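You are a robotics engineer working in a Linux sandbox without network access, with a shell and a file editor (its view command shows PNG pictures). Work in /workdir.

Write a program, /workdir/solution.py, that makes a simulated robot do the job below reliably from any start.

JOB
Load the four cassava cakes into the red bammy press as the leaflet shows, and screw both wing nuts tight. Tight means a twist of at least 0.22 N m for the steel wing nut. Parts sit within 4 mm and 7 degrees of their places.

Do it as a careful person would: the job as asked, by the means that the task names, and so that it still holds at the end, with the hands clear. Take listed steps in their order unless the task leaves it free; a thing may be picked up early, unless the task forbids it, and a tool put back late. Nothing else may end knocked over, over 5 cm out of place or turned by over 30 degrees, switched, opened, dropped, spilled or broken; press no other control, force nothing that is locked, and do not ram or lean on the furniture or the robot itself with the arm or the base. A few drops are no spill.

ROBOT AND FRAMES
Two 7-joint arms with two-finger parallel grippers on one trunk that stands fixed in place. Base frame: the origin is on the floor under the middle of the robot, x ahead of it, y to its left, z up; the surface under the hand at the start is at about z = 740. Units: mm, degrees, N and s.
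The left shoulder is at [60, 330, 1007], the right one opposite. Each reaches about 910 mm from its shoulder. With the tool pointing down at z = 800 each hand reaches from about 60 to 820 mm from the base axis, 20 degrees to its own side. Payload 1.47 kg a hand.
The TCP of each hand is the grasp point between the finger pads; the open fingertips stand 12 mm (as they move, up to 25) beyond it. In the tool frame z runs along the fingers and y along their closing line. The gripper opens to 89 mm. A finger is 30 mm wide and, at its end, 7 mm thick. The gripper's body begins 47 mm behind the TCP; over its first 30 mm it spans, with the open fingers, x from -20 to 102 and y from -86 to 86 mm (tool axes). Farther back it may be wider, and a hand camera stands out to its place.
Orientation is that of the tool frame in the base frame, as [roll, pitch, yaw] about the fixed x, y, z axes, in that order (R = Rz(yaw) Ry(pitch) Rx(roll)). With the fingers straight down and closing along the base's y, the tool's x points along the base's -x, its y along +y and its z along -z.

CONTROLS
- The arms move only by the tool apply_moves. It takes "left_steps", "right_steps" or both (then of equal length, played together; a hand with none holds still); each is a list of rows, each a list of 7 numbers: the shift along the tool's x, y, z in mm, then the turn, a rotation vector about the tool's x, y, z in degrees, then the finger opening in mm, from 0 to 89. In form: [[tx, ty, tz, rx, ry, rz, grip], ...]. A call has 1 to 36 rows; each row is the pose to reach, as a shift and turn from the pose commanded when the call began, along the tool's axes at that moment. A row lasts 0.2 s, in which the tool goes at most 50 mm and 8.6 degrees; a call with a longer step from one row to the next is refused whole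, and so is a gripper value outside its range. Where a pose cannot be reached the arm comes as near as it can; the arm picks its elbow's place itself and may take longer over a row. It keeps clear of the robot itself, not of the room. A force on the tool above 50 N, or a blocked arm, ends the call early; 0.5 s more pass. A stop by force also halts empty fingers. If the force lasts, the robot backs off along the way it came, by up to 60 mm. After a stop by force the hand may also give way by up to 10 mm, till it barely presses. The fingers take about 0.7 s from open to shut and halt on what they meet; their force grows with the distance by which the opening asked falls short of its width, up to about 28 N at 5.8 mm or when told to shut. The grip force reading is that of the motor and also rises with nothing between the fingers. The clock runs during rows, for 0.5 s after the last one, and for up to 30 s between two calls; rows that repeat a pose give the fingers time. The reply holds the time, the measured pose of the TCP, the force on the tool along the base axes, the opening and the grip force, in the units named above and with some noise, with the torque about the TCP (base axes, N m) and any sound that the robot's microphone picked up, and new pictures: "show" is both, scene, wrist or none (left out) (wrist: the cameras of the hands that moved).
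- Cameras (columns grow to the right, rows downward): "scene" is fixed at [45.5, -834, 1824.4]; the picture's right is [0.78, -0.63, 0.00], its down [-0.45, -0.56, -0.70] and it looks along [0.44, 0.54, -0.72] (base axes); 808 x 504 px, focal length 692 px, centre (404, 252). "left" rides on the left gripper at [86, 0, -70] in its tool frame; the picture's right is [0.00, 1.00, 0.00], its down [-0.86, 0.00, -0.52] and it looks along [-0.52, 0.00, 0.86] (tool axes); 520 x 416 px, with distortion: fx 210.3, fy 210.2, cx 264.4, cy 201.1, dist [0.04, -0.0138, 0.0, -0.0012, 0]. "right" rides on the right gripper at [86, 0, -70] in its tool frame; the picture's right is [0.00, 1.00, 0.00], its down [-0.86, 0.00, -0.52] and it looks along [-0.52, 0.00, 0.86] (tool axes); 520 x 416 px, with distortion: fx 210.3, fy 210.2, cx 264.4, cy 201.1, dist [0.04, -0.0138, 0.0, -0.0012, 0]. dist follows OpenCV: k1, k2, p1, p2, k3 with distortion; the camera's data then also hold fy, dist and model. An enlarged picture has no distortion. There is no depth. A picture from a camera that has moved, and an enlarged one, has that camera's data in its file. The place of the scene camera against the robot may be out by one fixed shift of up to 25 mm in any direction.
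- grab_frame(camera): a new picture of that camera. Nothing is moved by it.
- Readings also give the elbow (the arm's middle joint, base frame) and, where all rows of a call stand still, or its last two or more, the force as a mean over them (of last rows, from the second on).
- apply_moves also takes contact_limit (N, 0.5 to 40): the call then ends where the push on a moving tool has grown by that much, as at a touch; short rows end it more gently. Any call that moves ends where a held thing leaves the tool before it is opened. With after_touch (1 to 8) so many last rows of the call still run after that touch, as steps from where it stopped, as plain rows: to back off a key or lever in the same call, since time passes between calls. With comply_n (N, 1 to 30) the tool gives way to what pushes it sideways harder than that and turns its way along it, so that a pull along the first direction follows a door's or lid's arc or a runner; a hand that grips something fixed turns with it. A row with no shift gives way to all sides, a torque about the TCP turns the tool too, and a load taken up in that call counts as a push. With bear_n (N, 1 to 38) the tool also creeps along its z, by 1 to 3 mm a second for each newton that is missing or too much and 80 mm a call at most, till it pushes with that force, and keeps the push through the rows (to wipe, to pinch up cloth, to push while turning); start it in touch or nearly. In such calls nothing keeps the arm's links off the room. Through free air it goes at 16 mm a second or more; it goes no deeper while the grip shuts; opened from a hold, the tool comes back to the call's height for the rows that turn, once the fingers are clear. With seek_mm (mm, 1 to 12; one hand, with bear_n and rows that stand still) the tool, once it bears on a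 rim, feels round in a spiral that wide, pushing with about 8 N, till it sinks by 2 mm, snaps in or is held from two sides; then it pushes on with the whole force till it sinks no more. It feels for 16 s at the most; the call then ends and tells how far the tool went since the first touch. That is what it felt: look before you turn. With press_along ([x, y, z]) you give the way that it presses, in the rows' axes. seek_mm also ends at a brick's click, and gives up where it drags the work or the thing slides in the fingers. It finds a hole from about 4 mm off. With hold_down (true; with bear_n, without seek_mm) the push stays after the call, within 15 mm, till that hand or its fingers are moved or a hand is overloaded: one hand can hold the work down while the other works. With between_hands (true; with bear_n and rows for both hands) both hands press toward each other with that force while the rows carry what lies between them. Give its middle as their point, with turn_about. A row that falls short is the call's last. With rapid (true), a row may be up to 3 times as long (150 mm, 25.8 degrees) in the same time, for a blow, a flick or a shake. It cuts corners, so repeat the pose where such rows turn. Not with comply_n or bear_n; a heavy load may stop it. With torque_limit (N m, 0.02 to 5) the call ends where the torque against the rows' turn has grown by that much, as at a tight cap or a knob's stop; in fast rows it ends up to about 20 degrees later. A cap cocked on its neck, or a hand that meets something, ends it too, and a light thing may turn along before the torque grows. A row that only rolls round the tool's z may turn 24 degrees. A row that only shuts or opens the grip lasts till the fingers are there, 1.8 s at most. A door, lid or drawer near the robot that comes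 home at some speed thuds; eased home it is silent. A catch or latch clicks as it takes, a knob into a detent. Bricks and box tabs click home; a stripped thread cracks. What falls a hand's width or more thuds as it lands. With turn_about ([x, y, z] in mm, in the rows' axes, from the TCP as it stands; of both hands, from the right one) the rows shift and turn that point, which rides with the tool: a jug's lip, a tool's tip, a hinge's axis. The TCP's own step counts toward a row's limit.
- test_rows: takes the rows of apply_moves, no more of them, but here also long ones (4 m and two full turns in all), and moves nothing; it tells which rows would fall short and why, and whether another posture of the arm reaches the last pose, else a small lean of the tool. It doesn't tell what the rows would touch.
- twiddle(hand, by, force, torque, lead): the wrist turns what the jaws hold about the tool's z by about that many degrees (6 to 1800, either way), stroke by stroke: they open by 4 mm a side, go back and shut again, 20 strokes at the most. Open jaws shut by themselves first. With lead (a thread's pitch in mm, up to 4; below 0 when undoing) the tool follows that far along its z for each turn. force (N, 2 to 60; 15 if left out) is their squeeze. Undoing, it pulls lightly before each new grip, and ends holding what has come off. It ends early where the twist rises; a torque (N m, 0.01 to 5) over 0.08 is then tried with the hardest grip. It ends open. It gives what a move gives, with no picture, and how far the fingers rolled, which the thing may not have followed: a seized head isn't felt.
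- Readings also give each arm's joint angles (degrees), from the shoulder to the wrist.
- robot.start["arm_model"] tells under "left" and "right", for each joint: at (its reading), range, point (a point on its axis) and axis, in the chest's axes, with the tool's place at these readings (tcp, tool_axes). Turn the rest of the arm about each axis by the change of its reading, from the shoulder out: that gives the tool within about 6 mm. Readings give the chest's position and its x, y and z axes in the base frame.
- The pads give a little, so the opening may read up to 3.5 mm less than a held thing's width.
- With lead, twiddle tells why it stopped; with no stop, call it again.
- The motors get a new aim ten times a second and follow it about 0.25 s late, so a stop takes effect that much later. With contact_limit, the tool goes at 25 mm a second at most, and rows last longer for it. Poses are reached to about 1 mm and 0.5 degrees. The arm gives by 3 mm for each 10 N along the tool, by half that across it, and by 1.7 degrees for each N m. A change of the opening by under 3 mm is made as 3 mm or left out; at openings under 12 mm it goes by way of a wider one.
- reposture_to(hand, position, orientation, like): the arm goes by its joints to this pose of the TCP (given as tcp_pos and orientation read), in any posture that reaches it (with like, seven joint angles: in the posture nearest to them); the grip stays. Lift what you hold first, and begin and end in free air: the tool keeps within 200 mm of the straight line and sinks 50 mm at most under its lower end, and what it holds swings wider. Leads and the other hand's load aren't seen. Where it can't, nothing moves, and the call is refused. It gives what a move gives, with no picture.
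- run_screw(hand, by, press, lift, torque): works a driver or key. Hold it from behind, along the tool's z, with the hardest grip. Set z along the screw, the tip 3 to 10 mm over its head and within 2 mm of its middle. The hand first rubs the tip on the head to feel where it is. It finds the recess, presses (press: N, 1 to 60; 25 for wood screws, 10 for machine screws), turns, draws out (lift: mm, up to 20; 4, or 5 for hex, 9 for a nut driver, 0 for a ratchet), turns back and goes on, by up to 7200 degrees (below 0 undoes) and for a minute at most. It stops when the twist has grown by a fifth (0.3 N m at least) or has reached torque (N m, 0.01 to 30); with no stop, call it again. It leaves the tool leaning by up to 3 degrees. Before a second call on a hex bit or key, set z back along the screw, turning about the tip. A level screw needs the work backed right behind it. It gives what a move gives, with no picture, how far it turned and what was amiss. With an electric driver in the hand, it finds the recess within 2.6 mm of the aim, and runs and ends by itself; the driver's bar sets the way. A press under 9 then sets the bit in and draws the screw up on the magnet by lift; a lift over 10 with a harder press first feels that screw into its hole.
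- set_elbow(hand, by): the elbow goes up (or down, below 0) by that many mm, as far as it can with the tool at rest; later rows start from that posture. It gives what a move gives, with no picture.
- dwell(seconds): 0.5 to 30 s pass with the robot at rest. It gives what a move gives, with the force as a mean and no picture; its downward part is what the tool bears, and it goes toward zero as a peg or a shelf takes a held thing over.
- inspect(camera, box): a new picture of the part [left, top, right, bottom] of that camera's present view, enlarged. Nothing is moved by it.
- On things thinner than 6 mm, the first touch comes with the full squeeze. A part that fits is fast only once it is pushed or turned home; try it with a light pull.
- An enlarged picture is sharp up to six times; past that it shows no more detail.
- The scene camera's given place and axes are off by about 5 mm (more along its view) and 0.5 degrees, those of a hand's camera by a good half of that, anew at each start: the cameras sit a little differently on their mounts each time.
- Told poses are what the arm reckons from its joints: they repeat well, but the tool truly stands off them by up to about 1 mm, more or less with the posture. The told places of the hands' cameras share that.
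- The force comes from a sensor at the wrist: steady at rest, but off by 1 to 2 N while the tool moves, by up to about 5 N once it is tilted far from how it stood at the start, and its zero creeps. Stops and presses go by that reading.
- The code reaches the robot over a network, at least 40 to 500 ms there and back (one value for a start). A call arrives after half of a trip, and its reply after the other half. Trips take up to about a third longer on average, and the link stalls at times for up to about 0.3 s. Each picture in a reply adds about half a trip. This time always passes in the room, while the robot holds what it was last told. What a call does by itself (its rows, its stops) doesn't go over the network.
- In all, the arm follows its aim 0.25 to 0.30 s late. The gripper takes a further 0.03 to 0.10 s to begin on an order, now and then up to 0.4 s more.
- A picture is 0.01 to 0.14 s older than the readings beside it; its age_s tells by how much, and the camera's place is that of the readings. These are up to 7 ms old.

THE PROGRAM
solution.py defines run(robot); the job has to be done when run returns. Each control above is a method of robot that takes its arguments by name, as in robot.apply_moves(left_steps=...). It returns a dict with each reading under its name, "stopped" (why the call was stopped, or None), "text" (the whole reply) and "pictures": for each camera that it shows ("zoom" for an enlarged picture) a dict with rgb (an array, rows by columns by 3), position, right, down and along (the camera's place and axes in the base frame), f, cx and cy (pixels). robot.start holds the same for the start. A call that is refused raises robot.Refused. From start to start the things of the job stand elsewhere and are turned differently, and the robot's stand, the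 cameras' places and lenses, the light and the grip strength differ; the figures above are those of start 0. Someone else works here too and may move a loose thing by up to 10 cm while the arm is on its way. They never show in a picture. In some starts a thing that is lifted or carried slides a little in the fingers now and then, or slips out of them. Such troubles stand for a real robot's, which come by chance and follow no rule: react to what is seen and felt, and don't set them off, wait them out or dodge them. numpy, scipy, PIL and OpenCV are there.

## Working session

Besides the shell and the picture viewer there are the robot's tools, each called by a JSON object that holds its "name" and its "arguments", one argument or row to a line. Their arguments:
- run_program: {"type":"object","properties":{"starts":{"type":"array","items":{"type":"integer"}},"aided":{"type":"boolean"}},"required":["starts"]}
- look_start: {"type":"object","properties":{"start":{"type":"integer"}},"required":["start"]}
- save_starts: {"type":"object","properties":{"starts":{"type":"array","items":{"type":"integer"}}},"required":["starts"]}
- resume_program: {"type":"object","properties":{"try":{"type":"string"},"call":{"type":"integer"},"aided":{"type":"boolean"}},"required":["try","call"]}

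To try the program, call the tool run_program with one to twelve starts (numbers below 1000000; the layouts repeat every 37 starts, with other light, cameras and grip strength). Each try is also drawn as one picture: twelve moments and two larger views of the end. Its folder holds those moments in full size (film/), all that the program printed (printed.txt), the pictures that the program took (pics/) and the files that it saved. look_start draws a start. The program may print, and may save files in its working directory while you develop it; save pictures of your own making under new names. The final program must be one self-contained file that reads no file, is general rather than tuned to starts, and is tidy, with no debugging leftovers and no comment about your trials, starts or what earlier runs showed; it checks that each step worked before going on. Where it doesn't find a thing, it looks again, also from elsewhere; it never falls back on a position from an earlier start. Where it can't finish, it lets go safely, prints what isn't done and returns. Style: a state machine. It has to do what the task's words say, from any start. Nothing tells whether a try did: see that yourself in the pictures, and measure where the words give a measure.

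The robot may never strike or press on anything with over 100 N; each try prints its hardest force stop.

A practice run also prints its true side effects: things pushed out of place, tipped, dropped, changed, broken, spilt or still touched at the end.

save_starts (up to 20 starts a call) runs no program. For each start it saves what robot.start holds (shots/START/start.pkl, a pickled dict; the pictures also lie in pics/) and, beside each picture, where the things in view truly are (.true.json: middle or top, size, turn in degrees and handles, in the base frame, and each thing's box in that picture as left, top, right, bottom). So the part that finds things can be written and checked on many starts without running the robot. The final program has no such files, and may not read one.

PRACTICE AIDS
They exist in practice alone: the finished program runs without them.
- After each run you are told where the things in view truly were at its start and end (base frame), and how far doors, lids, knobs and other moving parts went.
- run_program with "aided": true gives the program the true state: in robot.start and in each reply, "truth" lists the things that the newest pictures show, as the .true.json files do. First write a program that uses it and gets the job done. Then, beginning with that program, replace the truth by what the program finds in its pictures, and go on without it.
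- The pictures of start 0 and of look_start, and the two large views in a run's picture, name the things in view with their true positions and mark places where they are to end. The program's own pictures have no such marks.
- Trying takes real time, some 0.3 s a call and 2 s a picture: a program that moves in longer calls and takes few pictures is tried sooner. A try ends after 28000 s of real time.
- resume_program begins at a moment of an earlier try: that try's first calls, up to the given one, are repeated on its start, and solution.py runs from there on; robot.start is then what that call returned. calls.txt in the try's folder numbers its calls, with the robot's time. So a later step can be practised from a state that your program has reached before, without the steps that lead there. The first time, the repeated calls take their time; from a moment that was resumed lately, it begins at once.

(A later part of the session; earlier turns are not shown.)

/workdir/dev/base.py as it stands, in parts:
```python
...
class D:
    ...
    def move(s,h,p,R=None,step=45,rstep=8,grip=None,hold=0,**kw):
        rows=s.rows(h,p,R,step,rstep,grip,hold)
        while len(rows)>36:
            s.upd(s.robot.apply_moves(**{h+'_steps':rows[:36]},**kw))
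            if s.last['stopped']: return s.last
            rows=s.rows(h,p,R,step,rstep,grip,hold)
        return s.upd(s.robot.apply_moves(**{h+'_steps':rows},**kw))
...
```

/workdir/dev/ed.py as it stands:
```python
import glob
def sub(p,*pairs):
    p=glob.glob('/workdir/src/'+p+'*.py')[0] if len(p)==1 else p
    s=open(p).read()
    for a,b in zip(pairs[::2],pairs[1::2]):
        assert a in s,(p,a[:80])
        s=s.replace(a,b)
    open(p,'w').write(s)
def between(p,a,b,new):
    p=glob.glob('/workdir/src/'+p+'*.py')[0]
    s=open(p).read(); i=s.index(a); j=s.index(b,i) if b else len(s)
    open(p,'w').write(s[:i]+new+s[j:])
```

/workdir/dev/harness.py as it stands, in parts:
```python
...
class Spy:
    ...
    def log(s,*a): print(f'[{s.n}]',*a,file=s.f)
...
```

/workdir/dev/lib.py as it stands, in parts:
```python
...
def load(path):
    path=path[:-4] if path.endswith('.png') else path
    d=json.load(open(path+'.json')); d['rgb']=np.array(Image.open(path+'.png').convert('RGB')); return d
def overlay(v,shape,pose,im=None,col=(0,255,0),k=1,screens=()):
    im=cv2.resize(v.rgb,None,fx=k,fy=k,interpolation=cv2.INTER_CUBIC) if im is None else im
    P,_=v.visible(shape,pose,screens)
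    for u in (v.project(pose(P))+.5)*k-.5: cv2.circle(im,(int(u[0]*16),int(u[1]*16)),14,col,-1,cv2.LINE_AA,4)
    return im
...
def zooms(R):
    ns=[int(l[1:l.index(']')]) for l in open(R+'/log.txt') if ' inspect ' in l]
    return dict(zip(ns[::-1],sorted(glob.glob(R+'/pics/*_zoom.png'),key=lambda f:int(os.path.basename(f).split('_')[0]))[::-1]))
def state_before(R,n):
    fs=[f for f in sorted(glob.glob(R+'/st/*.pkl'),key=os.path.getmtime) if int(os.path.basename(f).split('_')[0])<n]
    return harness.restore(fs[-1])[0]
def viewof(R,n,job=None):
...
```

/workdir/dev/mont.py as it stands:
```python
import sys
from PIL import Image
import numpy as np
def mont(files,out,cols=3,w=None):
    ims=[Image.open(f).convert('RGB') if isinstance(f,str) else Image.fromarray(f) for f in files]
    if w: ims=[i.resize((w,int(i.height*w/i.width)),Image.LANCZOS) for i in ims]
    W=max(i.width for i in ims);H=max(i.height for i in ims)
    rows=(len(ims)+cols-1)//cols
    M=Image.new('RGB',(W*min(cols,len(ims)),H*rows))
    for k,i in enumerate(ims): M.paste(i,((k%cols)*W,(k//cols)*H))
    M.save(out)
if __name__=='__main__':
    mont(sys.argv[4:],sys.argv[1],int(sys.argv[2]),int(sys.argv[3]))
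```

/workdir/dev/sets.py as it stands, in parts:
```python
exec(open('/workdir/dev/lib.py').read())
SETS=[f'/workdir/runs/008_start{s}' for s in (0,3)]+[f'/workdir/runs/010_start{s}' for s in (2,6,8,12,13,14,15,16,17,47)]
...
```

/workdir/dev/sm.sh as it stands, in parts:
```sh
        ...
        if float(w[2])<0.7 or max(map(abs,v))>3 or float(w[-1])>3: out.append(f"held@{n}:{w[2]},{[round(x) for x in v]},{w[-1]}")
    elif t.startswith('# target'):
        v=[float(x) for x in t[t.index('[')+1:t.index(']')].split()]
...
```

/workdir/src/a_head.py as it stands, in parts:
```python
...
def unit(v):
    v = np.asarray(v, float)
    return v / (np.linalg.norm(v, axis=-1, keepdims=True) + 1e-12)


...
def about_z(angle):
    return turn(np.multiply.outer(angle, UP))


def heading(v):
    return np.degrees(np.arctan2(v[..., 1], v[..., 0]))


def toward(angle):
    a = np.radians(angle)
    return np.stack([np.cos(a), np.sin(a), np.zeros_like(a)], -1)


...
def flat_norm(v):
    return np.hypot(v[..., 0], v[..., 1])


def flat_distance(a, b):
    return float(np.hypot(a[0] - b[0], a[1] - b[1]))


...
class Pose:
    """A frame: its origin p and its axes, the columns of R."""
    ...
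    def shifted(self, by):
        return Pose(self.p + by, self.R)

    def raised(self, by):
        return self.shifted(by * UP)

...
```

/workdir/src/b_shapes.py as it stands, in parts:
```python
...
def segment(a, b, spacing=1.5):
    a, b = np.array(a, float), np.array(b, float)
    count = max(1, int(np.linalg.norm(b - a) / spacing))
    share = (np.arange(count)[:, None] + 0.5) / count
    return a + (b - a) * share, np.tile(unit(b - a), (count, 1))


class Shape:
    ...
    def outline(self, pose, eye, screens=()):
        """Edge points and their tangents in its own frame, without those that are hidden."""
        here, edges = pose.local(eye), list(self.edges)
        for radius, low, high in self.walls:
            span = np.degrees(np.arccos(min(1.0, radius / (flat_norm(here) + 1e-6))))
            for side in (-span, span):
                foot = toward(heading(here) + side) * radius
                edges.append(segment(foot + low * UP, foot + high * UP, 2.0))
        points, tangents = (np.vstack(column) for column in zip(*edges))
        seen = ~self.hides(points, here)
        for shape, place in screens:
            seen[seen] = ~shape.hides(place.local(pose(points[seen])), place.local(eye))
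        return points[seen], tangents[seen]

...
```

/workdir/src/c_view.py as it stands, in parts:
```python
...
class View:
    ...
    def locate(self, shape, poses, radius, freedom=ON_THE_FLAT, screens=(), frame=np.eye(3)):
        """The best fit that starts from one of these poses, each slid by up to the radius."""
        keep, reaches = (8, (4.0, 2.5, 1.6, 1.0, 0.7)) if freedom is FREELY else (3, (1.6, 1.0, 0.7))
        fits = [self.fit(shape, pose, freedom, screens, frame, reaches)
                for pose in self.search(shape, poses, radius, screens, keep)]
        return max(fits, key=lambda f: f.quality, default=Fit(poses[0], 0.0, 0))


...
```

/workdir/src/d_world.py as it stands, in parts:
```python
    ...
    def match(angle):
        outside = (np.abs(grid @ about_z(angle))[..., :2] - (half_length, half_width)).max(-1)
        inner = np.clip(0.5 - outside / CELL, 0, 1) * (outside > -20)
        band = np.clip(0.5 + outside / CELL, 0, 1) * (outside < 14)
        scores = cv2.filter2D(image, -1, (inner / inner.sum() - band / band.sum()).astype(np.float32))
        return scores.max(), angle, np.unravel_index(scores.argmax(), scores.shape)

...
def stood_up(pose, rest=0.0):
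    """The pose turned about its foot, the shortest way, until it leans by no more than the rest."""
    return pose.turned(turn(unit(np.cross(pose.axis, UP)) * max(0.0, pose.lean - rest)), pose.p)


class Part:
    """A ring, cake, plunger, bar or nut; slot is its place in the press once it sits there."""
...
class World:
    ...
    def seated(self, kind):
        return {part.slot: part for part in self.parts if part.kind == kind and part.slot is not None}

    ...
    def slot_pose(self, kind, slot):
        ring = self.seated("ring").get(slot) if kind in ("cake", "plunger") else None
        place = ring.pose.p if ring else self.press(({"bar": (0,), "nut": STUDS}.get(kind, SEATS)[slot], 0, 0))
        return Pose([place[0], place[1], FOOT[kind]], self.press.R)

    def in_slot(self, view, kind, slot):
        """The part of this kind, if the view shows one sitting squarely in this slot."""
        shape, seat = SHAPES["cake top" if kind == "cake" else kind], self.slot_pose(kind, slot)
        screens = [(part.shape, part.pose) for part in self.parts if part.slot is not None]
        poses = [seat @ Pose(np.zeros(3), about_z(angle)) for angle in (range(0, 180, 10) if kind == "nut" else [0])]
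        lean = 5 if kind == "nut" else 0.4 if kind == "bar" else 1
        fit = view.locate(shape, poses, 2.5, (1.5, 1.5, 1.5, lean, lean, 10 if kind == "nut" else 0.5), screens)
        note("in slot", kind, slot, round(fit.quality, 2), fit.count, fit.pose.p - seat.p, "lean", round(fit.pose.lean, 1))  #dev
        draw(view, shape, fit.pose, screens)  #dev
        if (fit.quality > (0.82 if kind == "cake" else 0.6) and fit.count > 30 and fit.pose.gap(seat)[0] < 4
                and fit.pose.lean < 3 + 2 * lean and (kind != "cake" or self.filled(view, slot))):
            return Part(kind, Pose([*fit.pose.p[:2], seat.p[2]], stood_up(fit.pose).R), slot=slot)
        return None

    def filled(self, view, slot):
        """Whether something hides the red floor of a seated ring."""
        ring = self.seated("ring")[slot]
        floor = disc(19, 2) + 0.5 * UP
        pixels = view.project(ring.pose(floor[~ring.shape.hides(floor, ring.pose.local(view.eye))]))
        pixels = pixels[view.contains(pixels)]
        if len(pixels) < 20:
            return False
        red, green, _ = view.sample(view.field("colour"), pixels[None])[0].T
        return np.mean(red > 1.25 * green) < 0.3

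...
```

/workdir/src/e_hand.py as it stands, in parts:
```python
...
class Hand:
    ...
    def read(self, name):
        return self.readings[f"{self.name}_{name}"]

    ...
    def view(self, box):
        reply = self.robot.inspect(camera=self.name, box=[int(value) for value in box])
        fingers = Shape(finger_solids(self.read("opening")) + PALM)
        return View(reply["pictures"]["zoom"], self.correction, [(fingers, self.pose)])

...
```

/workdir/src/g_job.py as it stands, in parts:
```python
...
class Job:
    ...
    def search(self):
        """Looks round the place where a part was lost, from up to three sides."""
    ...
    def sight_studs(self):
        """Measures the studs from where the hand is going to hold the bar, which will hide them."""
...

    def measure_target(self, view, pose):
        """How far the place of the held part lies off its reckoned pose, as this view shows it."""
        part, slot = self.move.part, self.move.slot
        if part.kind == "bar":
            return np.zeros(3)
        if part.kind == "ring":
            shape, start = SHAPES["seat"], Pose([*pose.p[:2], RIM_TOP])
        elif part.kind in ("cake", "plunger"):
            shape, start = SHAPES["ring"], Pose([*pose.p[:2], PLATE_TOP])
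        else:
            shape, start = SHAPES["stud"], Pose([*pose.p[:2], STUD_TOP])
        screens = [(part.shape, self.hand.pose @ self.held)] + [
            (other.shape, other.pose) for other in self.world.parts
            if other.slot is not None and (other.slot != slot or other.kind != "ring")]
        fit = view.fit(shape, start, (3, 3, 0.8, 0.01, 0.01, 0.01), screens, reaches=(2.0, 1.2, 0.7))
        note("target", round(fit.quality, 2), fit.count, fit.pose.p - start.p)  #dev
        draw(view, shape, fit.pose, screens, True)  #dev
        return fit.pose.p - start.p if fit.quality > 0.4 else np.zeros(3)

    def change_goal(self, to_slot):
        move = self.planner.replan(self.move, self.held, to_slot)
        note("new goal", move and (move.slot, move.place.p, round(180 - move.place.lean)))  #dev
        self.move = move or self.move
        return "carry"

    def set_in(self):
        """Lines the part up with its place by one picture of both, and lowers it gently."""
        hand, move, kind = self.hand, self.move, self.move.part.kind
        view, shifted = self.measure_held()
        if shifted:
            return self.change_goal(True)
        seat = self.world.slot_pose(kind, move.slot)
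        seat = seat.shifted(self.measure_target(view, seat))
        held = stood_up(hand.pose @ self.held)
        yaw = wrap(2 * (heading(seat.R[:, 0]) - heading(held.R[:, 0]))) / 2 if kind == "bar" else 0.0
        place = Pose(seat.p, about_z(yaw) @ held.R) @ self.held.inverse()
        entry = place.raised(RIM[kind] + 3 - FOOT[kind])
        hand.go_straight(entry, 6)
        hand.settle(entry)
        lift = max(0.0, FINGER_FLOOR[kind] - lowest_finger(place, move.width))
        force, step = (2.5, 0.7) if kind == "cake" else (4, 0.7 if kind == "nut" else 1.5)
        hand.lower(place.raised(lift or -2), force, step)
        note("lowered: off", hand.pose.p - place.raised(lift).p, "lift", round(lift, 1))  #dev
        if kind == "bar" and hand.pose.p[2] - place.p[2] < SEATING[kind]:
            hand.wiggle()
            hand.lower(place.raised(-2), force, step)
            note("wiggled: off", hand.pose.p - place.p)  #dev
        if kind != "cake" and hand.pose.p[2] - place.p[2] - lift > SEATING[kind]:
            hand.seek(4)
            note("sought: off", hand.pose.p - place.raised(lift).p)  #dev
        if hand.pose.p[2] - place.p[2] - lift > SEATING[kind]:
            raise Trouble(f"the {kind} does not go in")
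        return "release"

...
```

```bash
cd /workdir; cat >> dev/lib.py <<'E'
class Stop(Exception): pass
IMS=[]
def note(*a): print('   ',*a)
def draw(v,shape,pose,screens=(),again=False):
    im=overlay(v,shape,pose,IMS.pop() if again else None,(0,255,255) if again else (0,255,0),1,screens); IMS.append(im)
def readings_at(R,n):
    import re
    out={}
    for l in open(R+'/log.txt'):
        m=re.match(r'\[(\d+)\] ([lr]) .* t\d+ (\[.*?\]) (\[.*?\]) F .* op \S* (\S+) (\S+) q (\[.*?\])',l)
        if m and int(m[1])<n:
            h='left' if m[2]=='l' else 'right'
            out.update({h+'_tcp_pos':eval(m[3]),h+'_orientation':eval(m[4]),h+'_opening':float(m[5]),h+'_gripper_force':float(m[6]),h+'_joint angles':eval(m[7])})
    return out
def mock(R,n):
    """the job as it was before inspect call n; inspect gives the saved pictures, a move raises Stop"""
    job=state_before(R,n); Z=zooms(R); k=[n]
    class Rb:
        Refused=KeyError
        def inspect(s,**kw):
            if k[0] not in Z: raise Stop()
            k[0]+=1; return {'pictures':{'zoom':load(Z[k[0]-1])}}
        def apply_moves(s,**kw): raise Stop()
    job.robot=Rb()
    for h in job.hands: h.robot=job.robot
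    job.hands[0].readings.update(readings_at(R,n))
    return job
def calls(R,pat):
    import re
    return [int(l[1:l.index(']')]) for l in open(R+'/log.txt') if re.search(pat,l)]
def sheet(name,cols=4,w=400):
    ims=[cv2.resize(i,(w,w*4//5),interpolation=cv2.INTER_AREA) for i in IMS]
    while len(ims)%cols: ims.append(ims[0]*0)
    Image.fromarray(np.vstack([np.hstack(ims[i:i+cols]) for i in range(0,len(ims),cols)])).save('/workdir/view/'+name+'.png')
E
python - <<'E'
import sys; sys.path.insert(0,'dev')
from ed import *
sub('g','''        fit = view.fit(shape, start, (3, 3, 0.8, 0.01, 0.01, 0.01), screens, reaches=(2.0, 1.2, 0.7))
''','''        fit = view.locate(shape, [start], 5, (3, 3, 0.8, 0.01, 0.01, 0.01), screens)
''')
sub('c','''        fits = [self.fit(shape, pose, freedom, screens, frame, reaches)
                for pose in self.search(shape, poses, radius, screens, keep)]
''','''        starts = self.search(shape, poses, radius, screens, keep) + (poses if len(poses) == 1 else [])
        fits = [self.fit(shape, pose, freedom, screens, frame, reaches) for pose in starts]
''')
E
cat > tmp_a.py <<'E'
exec(open('dev/lib.py').read())
for R in sorted(glob.glob('runs/020*')):
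    old={int(l[1:l.index(']')]):l.strip() for l in open(R+'/log.txt') if '# target' in l}
    for n,l in old.items():
        job=mock(R,n); L=[]
        note=lambda *a: L.append(a)
        try: job.set_in()
        except Stop: pass
        t=[a for a in L if a[0]=='target'][0]
        q=float(l.split()[3])
        if q<0.75 or t[1]<0.75: print(R[-7:],job.move.part.kind,l,'->',*t[1:])
        if not (q<0.6 or t[1]<0.6): IMS.pop()
sheet('a',4,440)
E
python tmp_a.py
```

```text
start13 ring [73] # target 0.2 61 [-0.06 -0.18  0.  ] -> 0.85 60 [ 2.19  1.24 -0.06]
start13 ring [90] # target 0.16 67 [ 0.16 -0.9  -0.4 ] -> 0.77 60 [ 2.43  0.8  -0.17]
start13 cake [103] # target 0.21 157 [-0.76  0.64  0.  ] -> 0.79 154 [1.92 0.98 0.58]
start13 cake [139] # target 0.31 165 [ 0.36  0.12 -0.08] -> 0.84 163 [2.27 0.58 0.36]
start13 plunger [194] # target 0.55 116 [-0.24  0.06  0.39] -> 0.91 114 [-1.76 -0.18  0.29]
start13 nut [321] # target 0.32 28 [-0.08  0.74 -0.12] -> 0.86 28 [-2.57 -0.81 -0.13]
start14 ring [43] # target 0.61 72 [-0.65 -0.03 -0.54] -> 0.6 72 [-0.65 -0.   -0.51]
_start6 ring [54] # target 0.6 70 [ 0.33 -0.22  0.15] -> 0.61 70 [ 0.32 -0.15  0.26]
_start6 plunger [196] # target 0.22 138 [-0.48 -0.65 -0.  ] -> 0.84 141 [-1.88 -0.86  0.65]
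_start6 nut [288] # target 0.71 28 [-0.5  -0.39  0.06] -> 0.71 28 [-0.52 -0.37  0.04]
```

```bash
cd /workdir; cat > tmp_a.py <<'E'
exec(open('dev/lib.py').read())
import re
for R in sorted(glob.glob('runs/020*'))+['runs/019_start2']:
    for l in open(R+'/log.txt'):
        m=re.match(r'\[(\d+)\] # in slot cake (\d) (\S+)',l)
        if not m or float(m[3])<0.3: continue
        n,slot=int(m[1]),int(m[2])
        job=mock(R,n); v=viewof(R,n,job); w=job.world
        ring=w.seated('ring')[slot]
        scr=[(p.shape,p.pose) for p in w.parts if p.slot is not None and p is not ring]
        cake=(SHAPES['cake'],Pose([*ring.pose.p[:2],760]))
        f=v.locate(ring.shape,[ring.pose],5,(3,3,0.8,.01,.01,.01),scr+[cake])
        seat=Pose([*f.pose.p[:2],f.pose.p[2]])
        scr2=scr+[(ring.shape,f.pose)]
        g=v.locate(SHAPES['cake top'],[seat],2.5,(1.5,1.5,1.5,1,1,.5),scr2)
        h=v.locate(SHAPES['cake top'],[seat.raised(k) for k in (0,2,4,6,9)],2.5,(1.5,1.5,3,8,8,.5),scr2)
        print(R[-7:],n,'old',m[3],'ring',round(f.quality,2),f.pose.p-ring.pose.p,'cake',round(g.quality,2),g.count,g.pose.p-seat.p,round(g.pose.lean,1),'| free',round(h.quality,2),h.pose(SHAPES['cake'].middle)-seat.p,round(h.pose.lean,1))
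        if float(m[3])<0.86 or g.quality<0.86:
            draw(v,ring.shape,f.pose,scr+[cake]); draw(v,SHAPES['cake top'],g.pose,scr2,True)
sheet('a',3,560)
E
python tmp_a.py
```

```text
start13 111 old 0.5 ring 0.91 [3.55 1.98 0.41] cake 0.97 40 [ 0.8   0.33 -0.28] 0.1 | free 0.97 [ 0.82  0.31 10.68] 0.1
start13 117 old 0.71 ring 0.89 [3.91 1.81 0.24] cake 0.97 39 [-0.13 -0.26  0.04] 0.1 | free 0.97 [-0.1  -0.24 11.13] 0.6
start13 119 old 0.97 ring 0.79 [3.91 1.83 0.5 ] cake 0.91 46 [-0.16 -0.1   0.25] 0.0 | free 0.91 [-0.15 -0.06 11.31] 0.3
start13 132 old 0.95 ring 0.9 [-0.27 -0.45  0.43] cake 0.97 37 [ 0.3  -0.51  0.01] 0.3 | free 0.97 [ 0.25 -0.52 11.13] 1.0
start13 144 old 0.95 ring 0.88 [0.26 0.82 0.37] cake 0.94 36 [-0.11  0.76  0.09] 0.2 | free 0.94 [ 0.01  0.76 11.  ] 0.9
start13 157 old 0.91 ring 0.9 [ 0.42 -0.57  0.58] cake 0.97 32 [-1.26 -0.18 -0.05] 0.2 | free 0.97 [-0.91 -0.3  10.72] 1.8
start14 108 old 0.7 ring 0.91 [1.46 1.59 0.31] cake 1.0 39 [ 0.95  0.23 -0.62] 0.1 | free 1.0 [ 0.92  0.18 10.3 ] 0.5
start14 115 old 1.0 ring 0.92 [1.62 1.62 0.49] cake 1.0 37 [ 1.    0.36 -0.33] 0.0 | free 1.0 [ 0.89  0.28 10.51] 1.2
start14 130 old 1.0 ring 0.91 [-0.04  0.09  0.17] cake 1.0 42 [-0.45 -0.59 -0.24] 0.1 | free 1.0 [-0.5  -0.63 10.64] 0.4
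start14 143 old 0.94 ring 0.92 [-0.37 -0.4   0.26] cake 1.0 43 [-1.56 -0.01 -0.34] 0.2 | free 1.0 [-1.4   0.19 11.06] 0.7
start14 159 old 1.0 ring 0.91 [0.04 0.37 0.17] cake 0.98 42 [ 0.47 -1.59 -0.39] 0.0 | free 1.0 [ 0.64 -1.42 10.97] 0.8
_start3 108 old 0.92 ring 0.93 [-0.87 -1.46  0.26] cake 0.95 37 [ 0.21  1.16 -0.37] 0.1 | free 0.95 [ 0.26  1.12 10.53] 0.7
_start3 121 old 1.0 ring 0.91 [-0.34  0.1   0.49] cake 0.97 37 [-1.22  0.27 -0.54] 0.0 | free 0.97 [-1.2   0.21 10.37] 0.1
_start3 136 old 0.49 ring 0.91 [ 0.91 -1.56  0.29] cake 0.71 45 [-0.86 -2.55 -0.33] 0.1 | free 0.74 [-0.55  1.63 18.35] 4.8
_start3 142 old 0.59 ring 0.91 [ 0.9  -2.32  0.24] cake 1.0 41 [-0.44 -1.11 -0.02] 0.1 | free 1.0 [-0.29 -0.88 11.36] 0.3
_start3 144 old 0.85 ring 0.86 [ 1.21 -2.49  0.13] cake 0.94 47 [-0.28 -0.82  0.42] 0.2 | free 0.93 [ 0.29 -0.18 12.94] 0.7
_start3 156 old 0.95 ring 0.91 [ 0.41 -1.35  0.18] cake 1.0 37 [-0.51  1.4  -0.45] 0.1 | free 0.95 [-0.5   2.75 13.1 ] 7.2
_start6 132 old 1.0 ring 0.91 [-1.41  0.85  0.37] cake 1.0 38 [-1.33 -0.53 -0.28] 0.1 | free 1.0 [-1.25 -0.71 10.41] 0.6
_start6 147 old 0.93 ring 0.91 [-1.72 -0.79  0.46] cake 1.0 38 [ 1.19  0.76 -0.13] 0.2 | free 0.97 [ 1.17  0.77 10.9 ] 0.9
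_start6 159 old 0.95 ring 0.91 [-0.24 -0.31  0.42] cake 0.97 38 [ 0.16  0.86 -0.48] 0.1 | free 0.97 [ 0.16  0.89 10.54] 0.2
_start6 174 old 0.97 ring 0.95 [-0.26 -0.23  0.41] cake 1.0 40 [-1.13 -0.48 -0.4 ] 0.1 | free 1.0 [-1.12 -0.39 10.76] 0.6
_start2 108 old 0.91 ring 0.94 [-1.66 -1.06  0.33] cake 0.98 42 [ 1.7  -0.29 -0.34] 0.2 | free 1.0 [ 1.52  0.04 11.24] 1.2
_start2 121 old 1.0 ring 0.92 [0.6  0.37 0.26] cake 1.0 41 [ 1.52 -0.59 -0.49] 0.3 | free 1.0 [ 1.51 -0.61 10.48] 0.6
_start2 137 old 1.0 ring 0.91 [-0.05  0.11  0.22] cake 1.0 43 [ 0.79 -1.29 -0.25] 0.1 | free 1.0 [ 0.8  -1.31 10.75] 0.3
_start2 152 old 0.95 ring 0.93 [-1.67 -0.48  0.24] cake 1.0 40 [-0.52 -0.38 -0.13] 0.1 | free 1.0 [-0.54 -0.19 11.13] 0.1
```

View /workdir/view/a.png

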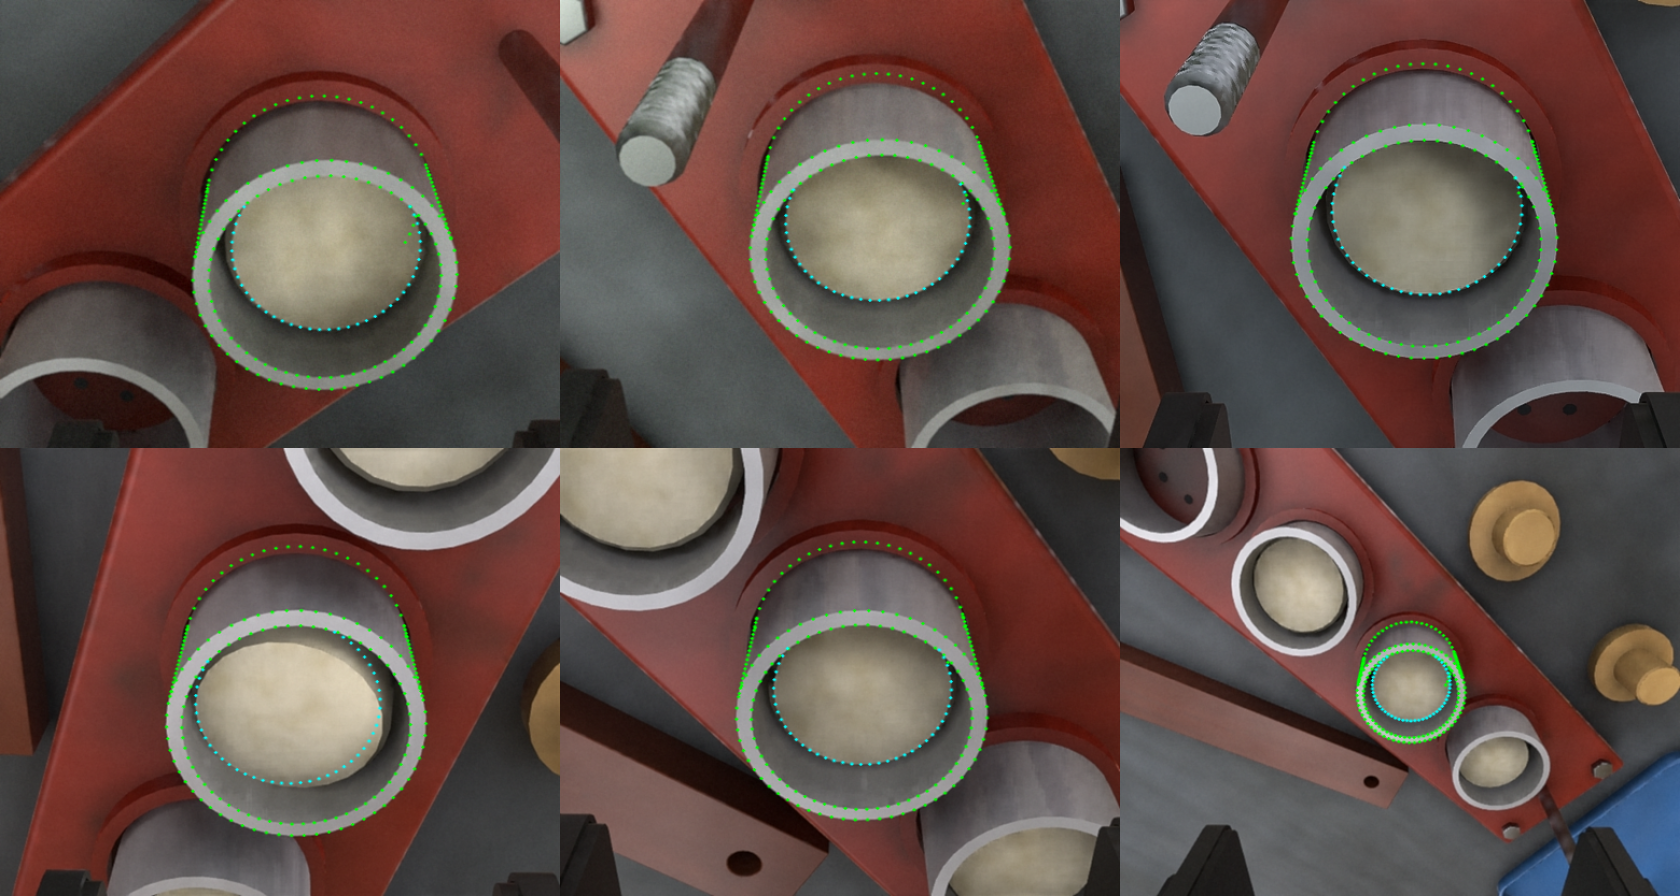

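```bash
cd /workdir; python - <<'E'
import sys; sys.path.insert(0,'dev')
from ed import *
between('d','    def in_slot(','    def filled(','''    def sight_ring(self, view, slot, screens):
        """Measures a seated ring anew, since each camera has small errors of its own."""
        ring = self.seated("ring")[slot]
        screens = screens + [(part.shape, part.pose) for part in self.parts if part.slot is not None and part is not ring]
        fit = view.locate(ring.shape, [ring.pose], 5, (3, 3, 0.8, 0.01, 0.01, 0.01), screens)
        note("target", round(fit.quality, 2), fit.count, fit.pose.p - ring.pose.p)  #dev
        draw(view, ring.shape, fit.pose, screens, True)  #dev
        if fit.quality > GOOD_FIT:
            ring.pose = Pose([*fit.pose.p[:2], FOOT["ring"]])

    def in_slot(self, view, kind, slot):
        """The part of this kind, if the view shows one sitting squarely in this slot."""
        if kind in ("cake", "plunger"):
            self.sight_ring(view, slot, [(SHAPES[kind], self.slot_pose(kind, slot))])
        shape, seat = SHAPES["cake top" if kind == "cake" else kind], self.slot_pose(kind, slot)
        screens = [(part.shape, part.pose) for part in self.parts if part.slot is not None]
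        poses = [seat @ Pose(np.zeros(3), about_z(angle)) for angle in (range(0, 180, 10) if kind == "nut" else [0])]
        lean = 5 if kind == "nut" else 0.4 if kind == "bar" else 1
        play = 2.5 if kind in ("cake", "plunger") else 4.5
        fit = view.locate(shape, poses, play, (1.5, 1.5, 1.5, lean, lean, 10 if kind == "nut" else 0.5), screens)
        note("in slot", kind, slot, round(fit.quality, 2), fit.count, fit.pose.p - seat.p, "lean", round(fit.pose.lean, 1))  #dev
        draw(view, shape, fit.pose, screens)  #dev
        square = (flat_distance(fit.pose.p, seat.p) < play + 1 and abs(fit.pose.p[2] - seat.p[2]) < 4
                  and fit.pose.lean < 3 + 2 * lean)
        seen = fit.quality > 0.82 and self.filled(view, slot) if kind == "cake" else fit.quality > 0.6
        if square and seen and fit.count > 20:
            return Part(kind, Pose([*fit.pose.p[:2], seat.p[2]], stood_up(fit.pose).R), slot=slot)
        return None

''')
between('g','    def measure_target(','    def change_goal(','''    def measure_seat(self, view):
        """Where the held part is to sit, as this picture shows its seat, its ring or its stud."""
        kind, slot = self.move.part.kind, self.move.slot
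        screens = [(SHAPES[kind], self.hand.pose @ self.held)]
        if kind in ("cake", "plunger"):
            self.world.sight_ring(view, slot, screens)
        seat = self.world.slot_pose(kind, slot)
        if kind not in ("ring", "nut"):
            return seat
        shape, start = SHAPES["seat" if kind == "ring" else "stud"], Pose([*seat.p[:2], RIM[kind]])
        screens += [(part.shape, part.pose) for part in self.world.parts if part.slot is not None]
        fit = view.locate(shape, [start], 5, (3, 3, 0.8, 0.01, 0.01, 0.01), screens)
        note("target", round(fit.quality, 2), fit.count, fit.pose.p - start.p)  #dev
        draw(view, shape, fit.pose, screens, True)  #dev
        return seat.shifted(fit.pose.p - start.p) if fit.quality > FAIR_FIT else seat

''')
sub('g','''        seat = self.world.slot_pose(kind, move.slot)
        seat = seat.shifted(self.measure_target(view, seat))
''','''        seat = self.measure_seat(view)
''')
E
sed -i 's/im=overlay(v,shape,pose,IMS.pop() if again else None/im=overlay(v,shape,pose,IMS.pop() if again and IMS else None/' dev/lib.py
cat > tmp_a.py <<'E'
exec(open('dev/lib.py').read())
for R in sorted(glob.glob('runs/020*')):
    for n in calls(R,'# stud')[:1]:
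        job=mock(R,n); job.hand=job.move.hand; job.hand.travel=lambda *a,**k:None
        print(R,n)
        try: job.sight_studs()
        except Stop: pass
sheet('a',3,500)
E
python tmp_a.py
```

```text
runs/020_start13 239
    stud 1.0 88 [ 2.45  1.15 -0.  ]
    stud 0.86 70 [ 2.17  1.93 -0.  ]
runs/020_start14 221
    stud 0.15 52 [0.35 0.38 0.  ]
runs/020_start3 221
    stud 0.89 88 [ 0.06 -1.69 -0.  ]
    stud 0.93 71 [-0.06 -1.96 -0.  ]
runs/020_start6 237
    stud 0.23 88 [-0.03  0.02  0.  ]
```

View /workdir/view/a.png

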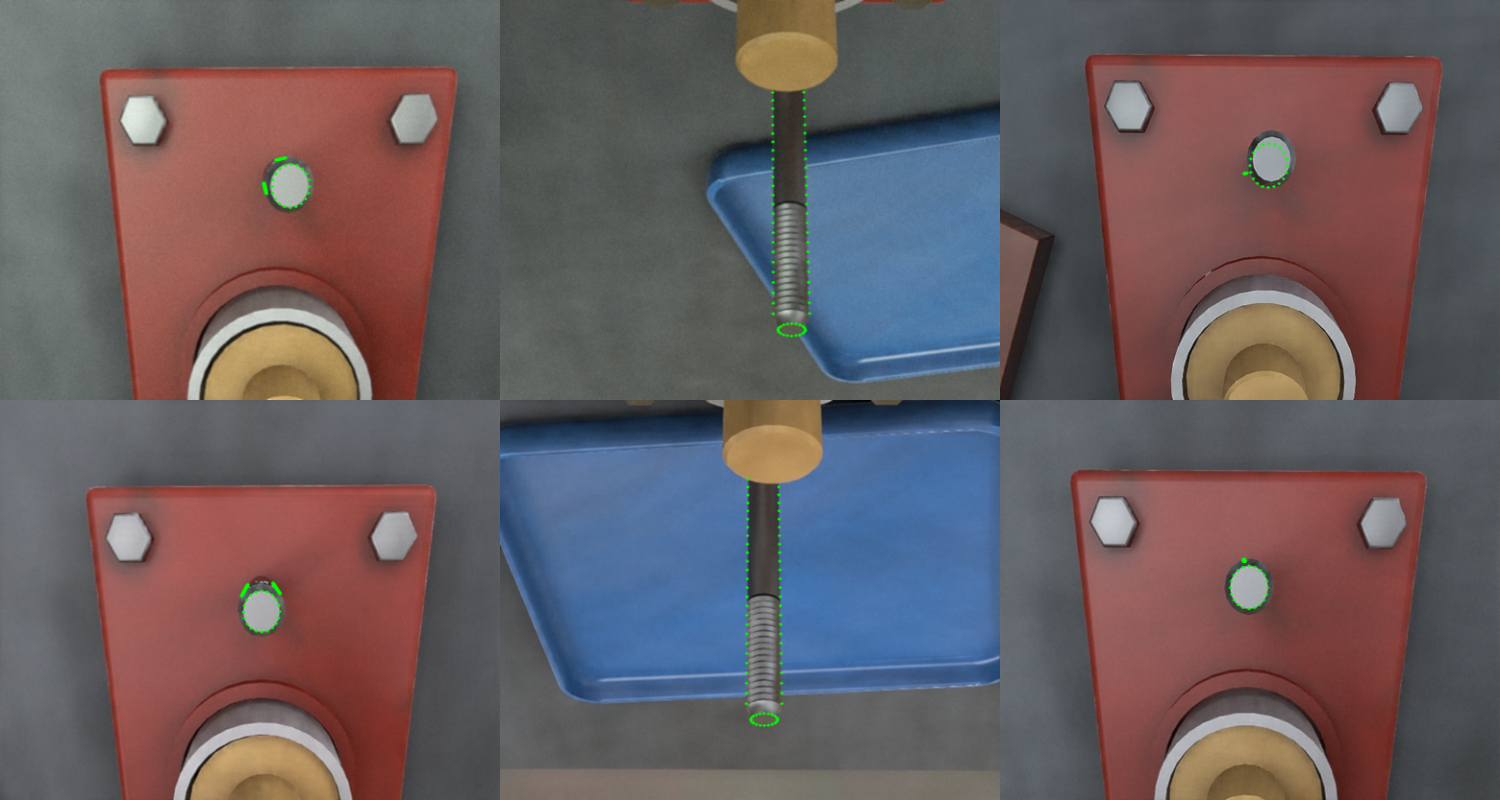

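```bash
cd /workdir; python - <<'E'
import sys; sys.path.insert(0,'dev')
from ed import *
sub('b','''        for radius, low, high in self.walls:
            span = np.degrees(np.arccos(min(1.0, radius / (flat_norm(here) + 1e-6))))
            for side in (-span, span):
                foot = toward(heading(here) + side) * radius
                edges.append(segment(foot + low * UP, foot + high * UP, 2.0))
''','''        spacing = max(2.0, 0.7 / (flat_norm(unit(here)) + 1e-6))
        for radius, low, high in self.walls:
            span = np.degrees(np.arccos(min(1.0, radius / (flat_norm(here) + 1e-6))))
            for side in (-span, span) if span > 45 else ():
                foot = toward(heading(here) + side) * radius
                edges.append(segment(foot + low * UP, foot + high * UP, spacing))
''')
E
python tmp_a.py
cat > tmp_b.py <<'E'
exec(open('dev/lib.py').read())
import re
for R in sorted(glob.glob('runs/020*'))+['runs/019_start2']:
    out=[]
    for l in open(R+'/log.txt'):
        m=re.match(r'\[(\d+)\] # in slot (\w+) (\d) (\S+)',l)
        if not m: continue
        n,kind,slot=int(m[1]),m[2],int(m[3])
        job=mock(R,n); v=viewof(R,n,job); L=[]; note=lambda *a: L.append(a)
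        if kind=='bar' and job.world.seated('bar'): pass
        p=job.world.in_slot(v,kind,slot)
        out.append(f"{n}{kind[0]}{slot}:{m[4]}>{L[-1][3]}{'+' if p else '-'}")
    print(R,' '.join(out))
E
python tmp_b.py
```

```text
runs/020_start13 239
    stud 1.0 28 [2.27 1.2  0.  ]
    stud 0.86 70 [ 2.17  1.93 -0.  ]
runs/020_start14 221
    stud 1.0 20 [0.8  1.24 0.  ]
runs/020_start3 221
    stud 0.97 30 [ 0.04 -1.68  0.  ]
    stud 0.93 71 [-0.06 -1.96 -0.  ]
runs/020_start6 237
    stud 1.0 20 [-0.03  0.02  0.  ]
runs/020_start13 51r3:0.9>0.9+ 64r2:0.94>0.95+ 82r1:0.92>0.92+ 96r0:0.9>0.9+ 111c3:0.5>0.98+ 117c3:0.71>1.0+ 119c0:0.0>0.0- 119c1:0.14>0.14- 119c2:0.22>0.19- 119c3:0.97>0.92+ 132c1:0.95>0.95+ 144c2:0.95>0.97+ 157c0:0.91>0.94+ 170p0:0.81>0.83+ 186p3:0.98>0.99+ 203p2:0.87>0.94+ 237p1:0.95>0.94+ 255b0:0.65>0.65+ 269n0:0.9>0.9+ 299n1:0.0>0.0- 327n1:0.92>0.91+ 474b0:0.53>0.54-
runs/020_start14 49r3:0.83>0.83+ 64r1:0.92>0.92+ 79r2:0.94>0.94+ 92r0:0.91>0.91+ 108c3:0.7>0.97+ 115c3:1.0>0.97+ 130c1:1.0>1.0+ 143c2:0.94>1.0+ 159c0:1.0>1.0+ 176p3:0.92>0.91+ 190p0:0.91>0.94+ 205p2:0.94>0.95+ 219p1:0.88>0.89+ 238b0:0.8>0.8+ 294n1:0.93>0.93+ 307n0:0.0>0.0- 354n0:0.0>0.0- 391n0:0.94>0.94+ 528b0:0.98>0.98+
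runs/020_start3 47r2:0.93>0.93+ 62r3:0.92>0.92+ 78r1:0.91>0.91+ 95r0:0.9>0.9+ 108c2:0.92>1.0+ 121c0:1.0>0.97+ 136c1:0.49>0.7- 142c1:0.59>1.0+ 144c1:0.85>0.94+ 144c3:0.0>0.47- 156c3:0.95>1.0+ 169p2:0.89>0.91+ 186p0:0.94>0.94+ 199p3:0.86>0.91+ 218p1:0.95>0.95+ 240b0:0.7>0.7+ 253n0:0.93>0.93+ 282n1:0.0>0.0- 297n1:0.0>0.0- 363n1:0.91>0.91+ 509b0:0.79>0.78+
runs/020_start6 47r0:0.0>0.0- 47r1:0.0>0.0- 47r2:0.0>0.0- 47r3:0.33>0.32- 62r3:0.82>0.82+ 78r0:0.91>0.91+ 90r1:0.0>0.0- 90r2:0.0>0.0- 104r1:0.92>0.92+ 117r2:0.93>0.93+ 132c3:1.0>0.97+ 147c0:0.93>1.0+ 159c2:0.95>0.95+ 174c1:0.97>0.97+ 189p2:0.84>0.89+ 202p0:0.91>0.92+ 217p3:0.86>0.91+ 234p1:0.96>0.93+ 252b0:0.75>0.78+ 268n0:0.91>0.91+ 296n1:0.91>0.91+ 439b0:0.86>0.86+
runs/019_start2 52r2:0.92>0.92+ 67r3:0.9>0.91+ 81r0:0.9>0.91+ 94r1:0.92>0.92+ 108c3:0.91>1.0+ 121c1:1.0>1.0+ 137c0:1.0>1.0+ 152c2:0.95>1.0+ 167p3:0.94>0.98+ 181p1:0.98>0.97+ 197p2:0.96>0.95+ 214p0:0.94>0.94+ 227b0:0.7>0.7+ 243n0:0.91>0.91+ 271n1:0.89>0.89+ 440b0:0.82>0.82+
```

```bash
cd /workdir; cat > tmp_b.py <<'E'
exec(open('dev/lib.py').read())
for R,n in (('020_start13',255),('020_start13',474),('020_start3',240),('020_start3',509),('019_start2',227),('020_start6',252)):
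    R='runs/'+R; job=mock(R,n); v=viewof(R,n,job); job.world.in_slot(v,'bar',0)
sheet('a',3,640)
E
python tmp_b.py
```

```text
    in slot bar 0 0.65 188 [ 0.32  0.01 -1.62] lean 0.1
    in slot bar 0 0.54 141 [ 1.26  0.45 -1.27] lean 0.0
    in slot bar 0 0.7 188 [ 0.01 -0.14 -2.24] lean 0.2
    in slot bar 0 0.78 164 [-0.14 -0.21 -1.83] lean 0.3
    in slot bar 0 0.7 188 [ 0.1  -0.27 -0.64] lean 0.1
    in slot bar 0 0.78 188 [ 0.49 -0.65 -1.72] lean 0.3
```

View /workdir/view/a.png

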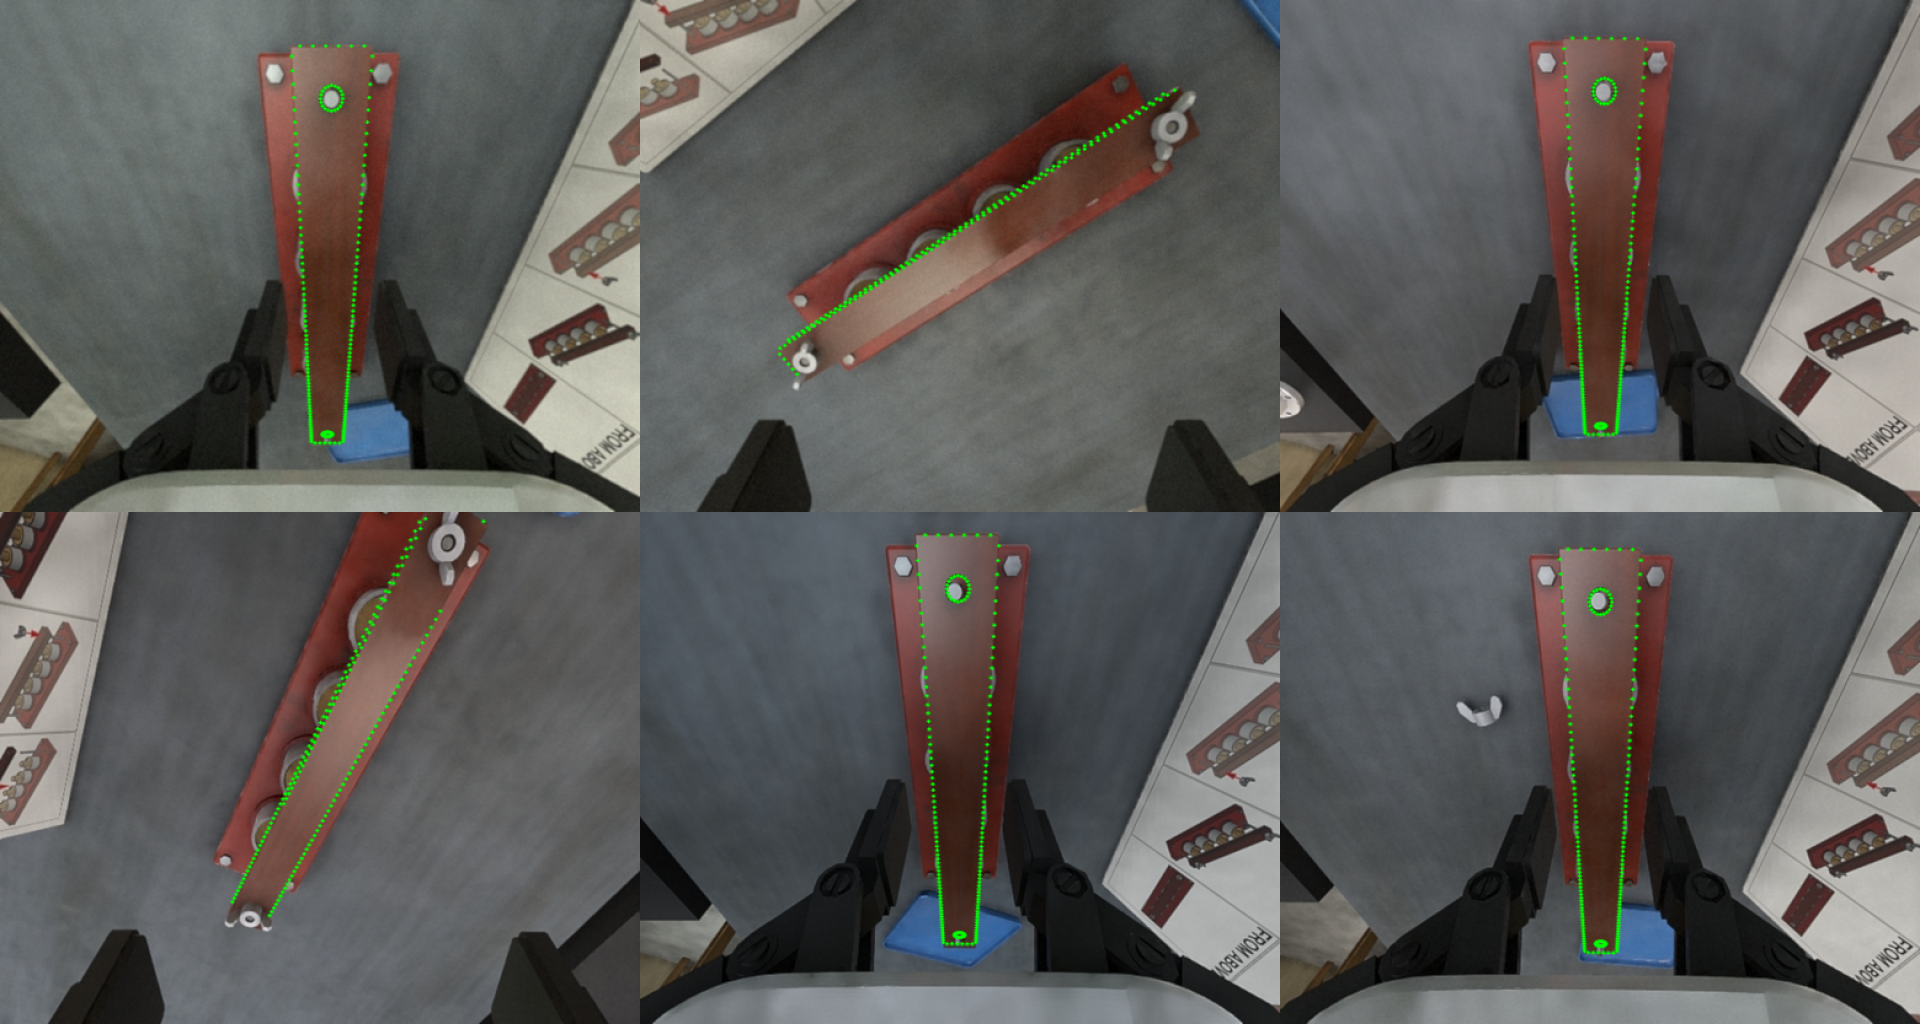

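```bash
cd /workdir; grep -E '^\[(41|42|43|44|85|86)\]' runs/020_start6/log.txt | cut -c1-250; grep -E '^\[(30[1-4])\]' runs/020_start14/log.txt | cut -c1-250; grep -E '^\[(13[7-9])\]' runs/020_start6/log.txt | cut -c1-250; tail -qn1 runs/020*/printed.txt; grep -E '^\[(18[4-8])\]' runs/020_start6/log.txt | cut -c1-280
```

```text
[41] l apply 3  t100 [593.6, 248.0, 775.8] [-179.6, 10.1, 110.0] F [0.1, 0.1, 0.1] op 42.0 50.4 20.5 q [22, 28, -16, 115, 29, 37, 95] 
[41] == carry real 91
[42] l apply 28  t105 [620.0, 44.1, 906.7] [179.8, 10.0, 92.1] F [0.0, 0.0, -0.3] op 42.0 42.8 0.0 q [33, 31, -12, 87, 17, 59, 107] stopped in row 16 (left hand): the held thing left the tool; the commanded pose is now the measured one
[42] # TROUBLE stopped in row 16 (left hand): the held thing left the tool; the commanded pose is now the measured one
[42] == recover real 95
[43] l inspect [147, 141, 377, 325]
[43] # held 0.24 123 [ 0.75 -1.15  0.05] lean 5.5
[44] l apply 1  t107 [620.1, 44.1, 906.7] [179.8, 10.1, 92.2] F [0.2, -0.1, 0.0] op 54.8 54.7 0.1 q [33, 31, -12, 87, 18, 59, 107] 
[85] r apply 22  t188 [372.9, 28.4, 844.1] [180.0, -0.1, 139.9] F [0.0, -0.2, -0.2] op 42.0 41.6 0.1 q [17, 13, 32, 125, -10, 44, -84] stopped in row 5 (right hand): the held thing left the tool; the commanded pose is now the measured one
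[85] # TROUBLE stopped in row 5 (right hand): the held thing left the tool; the commanded pose is now the measured one
[85] == recover real 149
[86] r inspect [147, 148, 377, 332]
[86] # held 0.26 123 [-0.1   0.21 -0.52] lean 1.2
[301] r apply 3  t714 [440.7, -410.3, 769.4] [176.0, -47.8, -65.7] F [-0.4, -0.1, 0.4] op 30.5 39.2 21.8 q [-23, 15, 30, 147, -86, 54, 150] 
[301] == carry real 573
[302] r apply 23  t718 [445.1, -429.8, 829.6] [179.3, 7.0, -69.5] F [-0.1, -0.1, 0.2] op 30.5 29.0 0.0 q [-30, 3, 14, 138, 6, 44, 48] stopped in row 15 (right hand): the held thing left the tool; the commanded pose is now the measured one
[302] # TROUBLE stopped in row 15 (right hand): the held thing left the tool; the commanded pose is now the measured one
[302] == recover real 576
[303] r inspect [157, 154, 367, 322]
[303] # held 0.37 99 [9.6  1.52 9.26] lean 47.7
[304] r apply 1  t720 [445.3, -430.0, 829.6] [179.3, 6.9, -69.6] F [-0.1, -0.1, 0.2] op 42.5 42.0 0.2 q [-30, 3, 14, 138, 6, 44, 48] 
[137] r apply 3  t285 [698.3, -519.1, 777.4] [179.9, -0.2, 90.1] F [0.0, -0.3, 0.7] op 37.0 38.0 2.5 q [-21, 52, 7, 72, -6, 57, -103] 
[137] == carry real 231
[138] r apply 19  t290 [593.5, -310.1, 850.1] [180.0, 0.1, 109.6] F [-0.1, -0.2, -0.2] op 37.0 37.6 2.5 q [-12, 21, 16, 111, -7, 49, -102] 
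[138] == set_in real 235
[139] r inspect [152, 146, 372, 322]
[139] # held 0.92 88 [ 0.72 -0.71  5.06] lean 0.3
[139] # target 0.84 144 [-0.28  0.18  0.55]
real 915 855 calls 474
real 1232 1040 calls 528
real 911 846 calls 509
real 816 768 calls 439
[184] r apply 2  t377 [591.6, -176.6, 845.9] [179.8, 8.4, 119.8] F [-0.1, -0.2, 0.0] op 13.0 22.0 21.1 q [2, 24, 19, 108, -21, 49, -87] 
[185] r apply 14 {'contact_limit': 4} t378 [591.9, -176.6, 840.4] [179.8, 8.4, 119.8] F [-0.3, -0.6, 0.7] op 13.0 22.0 20.3 q [2, 24, 19, 108, -21, 48, -87] stopped in row 6 (right hand): the force on the tool changed by as much as was asked; the commanded pose now lies on the ro
[185] # lowered: off [ 0.2  0.2 12.4] lift 0.0
[186] r apply 2 {'bear_n': 6, 'seek_mm': 4} t398 [589.1, -177.1, 820.8] [-179.9, 8.7, 121.5] F [0.3, -1.0, 6.3] op 13.0 22.0 21.1 q [2, 26, 18, 110, -23, 46, -87] 
[186]     {'stopped': None, 'clock': 397.8, 'the right tool went since the first touch': [-2.3, -0.4, -0.7]} T [0.11, -0.07, 0.01]
[186] # sought: off [-2.6 -0.3 -7.2]
[186] == release real 337
[187] r apply 1  t400 [589.5, -177.6, 821.3] [-179.9, 8.7, 121.5] F [0.6, -1.7, 1.2] op 30.0 29.2 0.0 q [2, 26, 18, 110, -23, 46, -87] 
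[188] r apply 9  t402 [588.1, -177.1, 877.5] [-179.9, 8.7, 121.5] F [-0.5, -0.3, 0.0] op 30.0 29.5 0.1 q [1, 20, 20, 108, -19, 53, -90] 
[188] == check real 342
```

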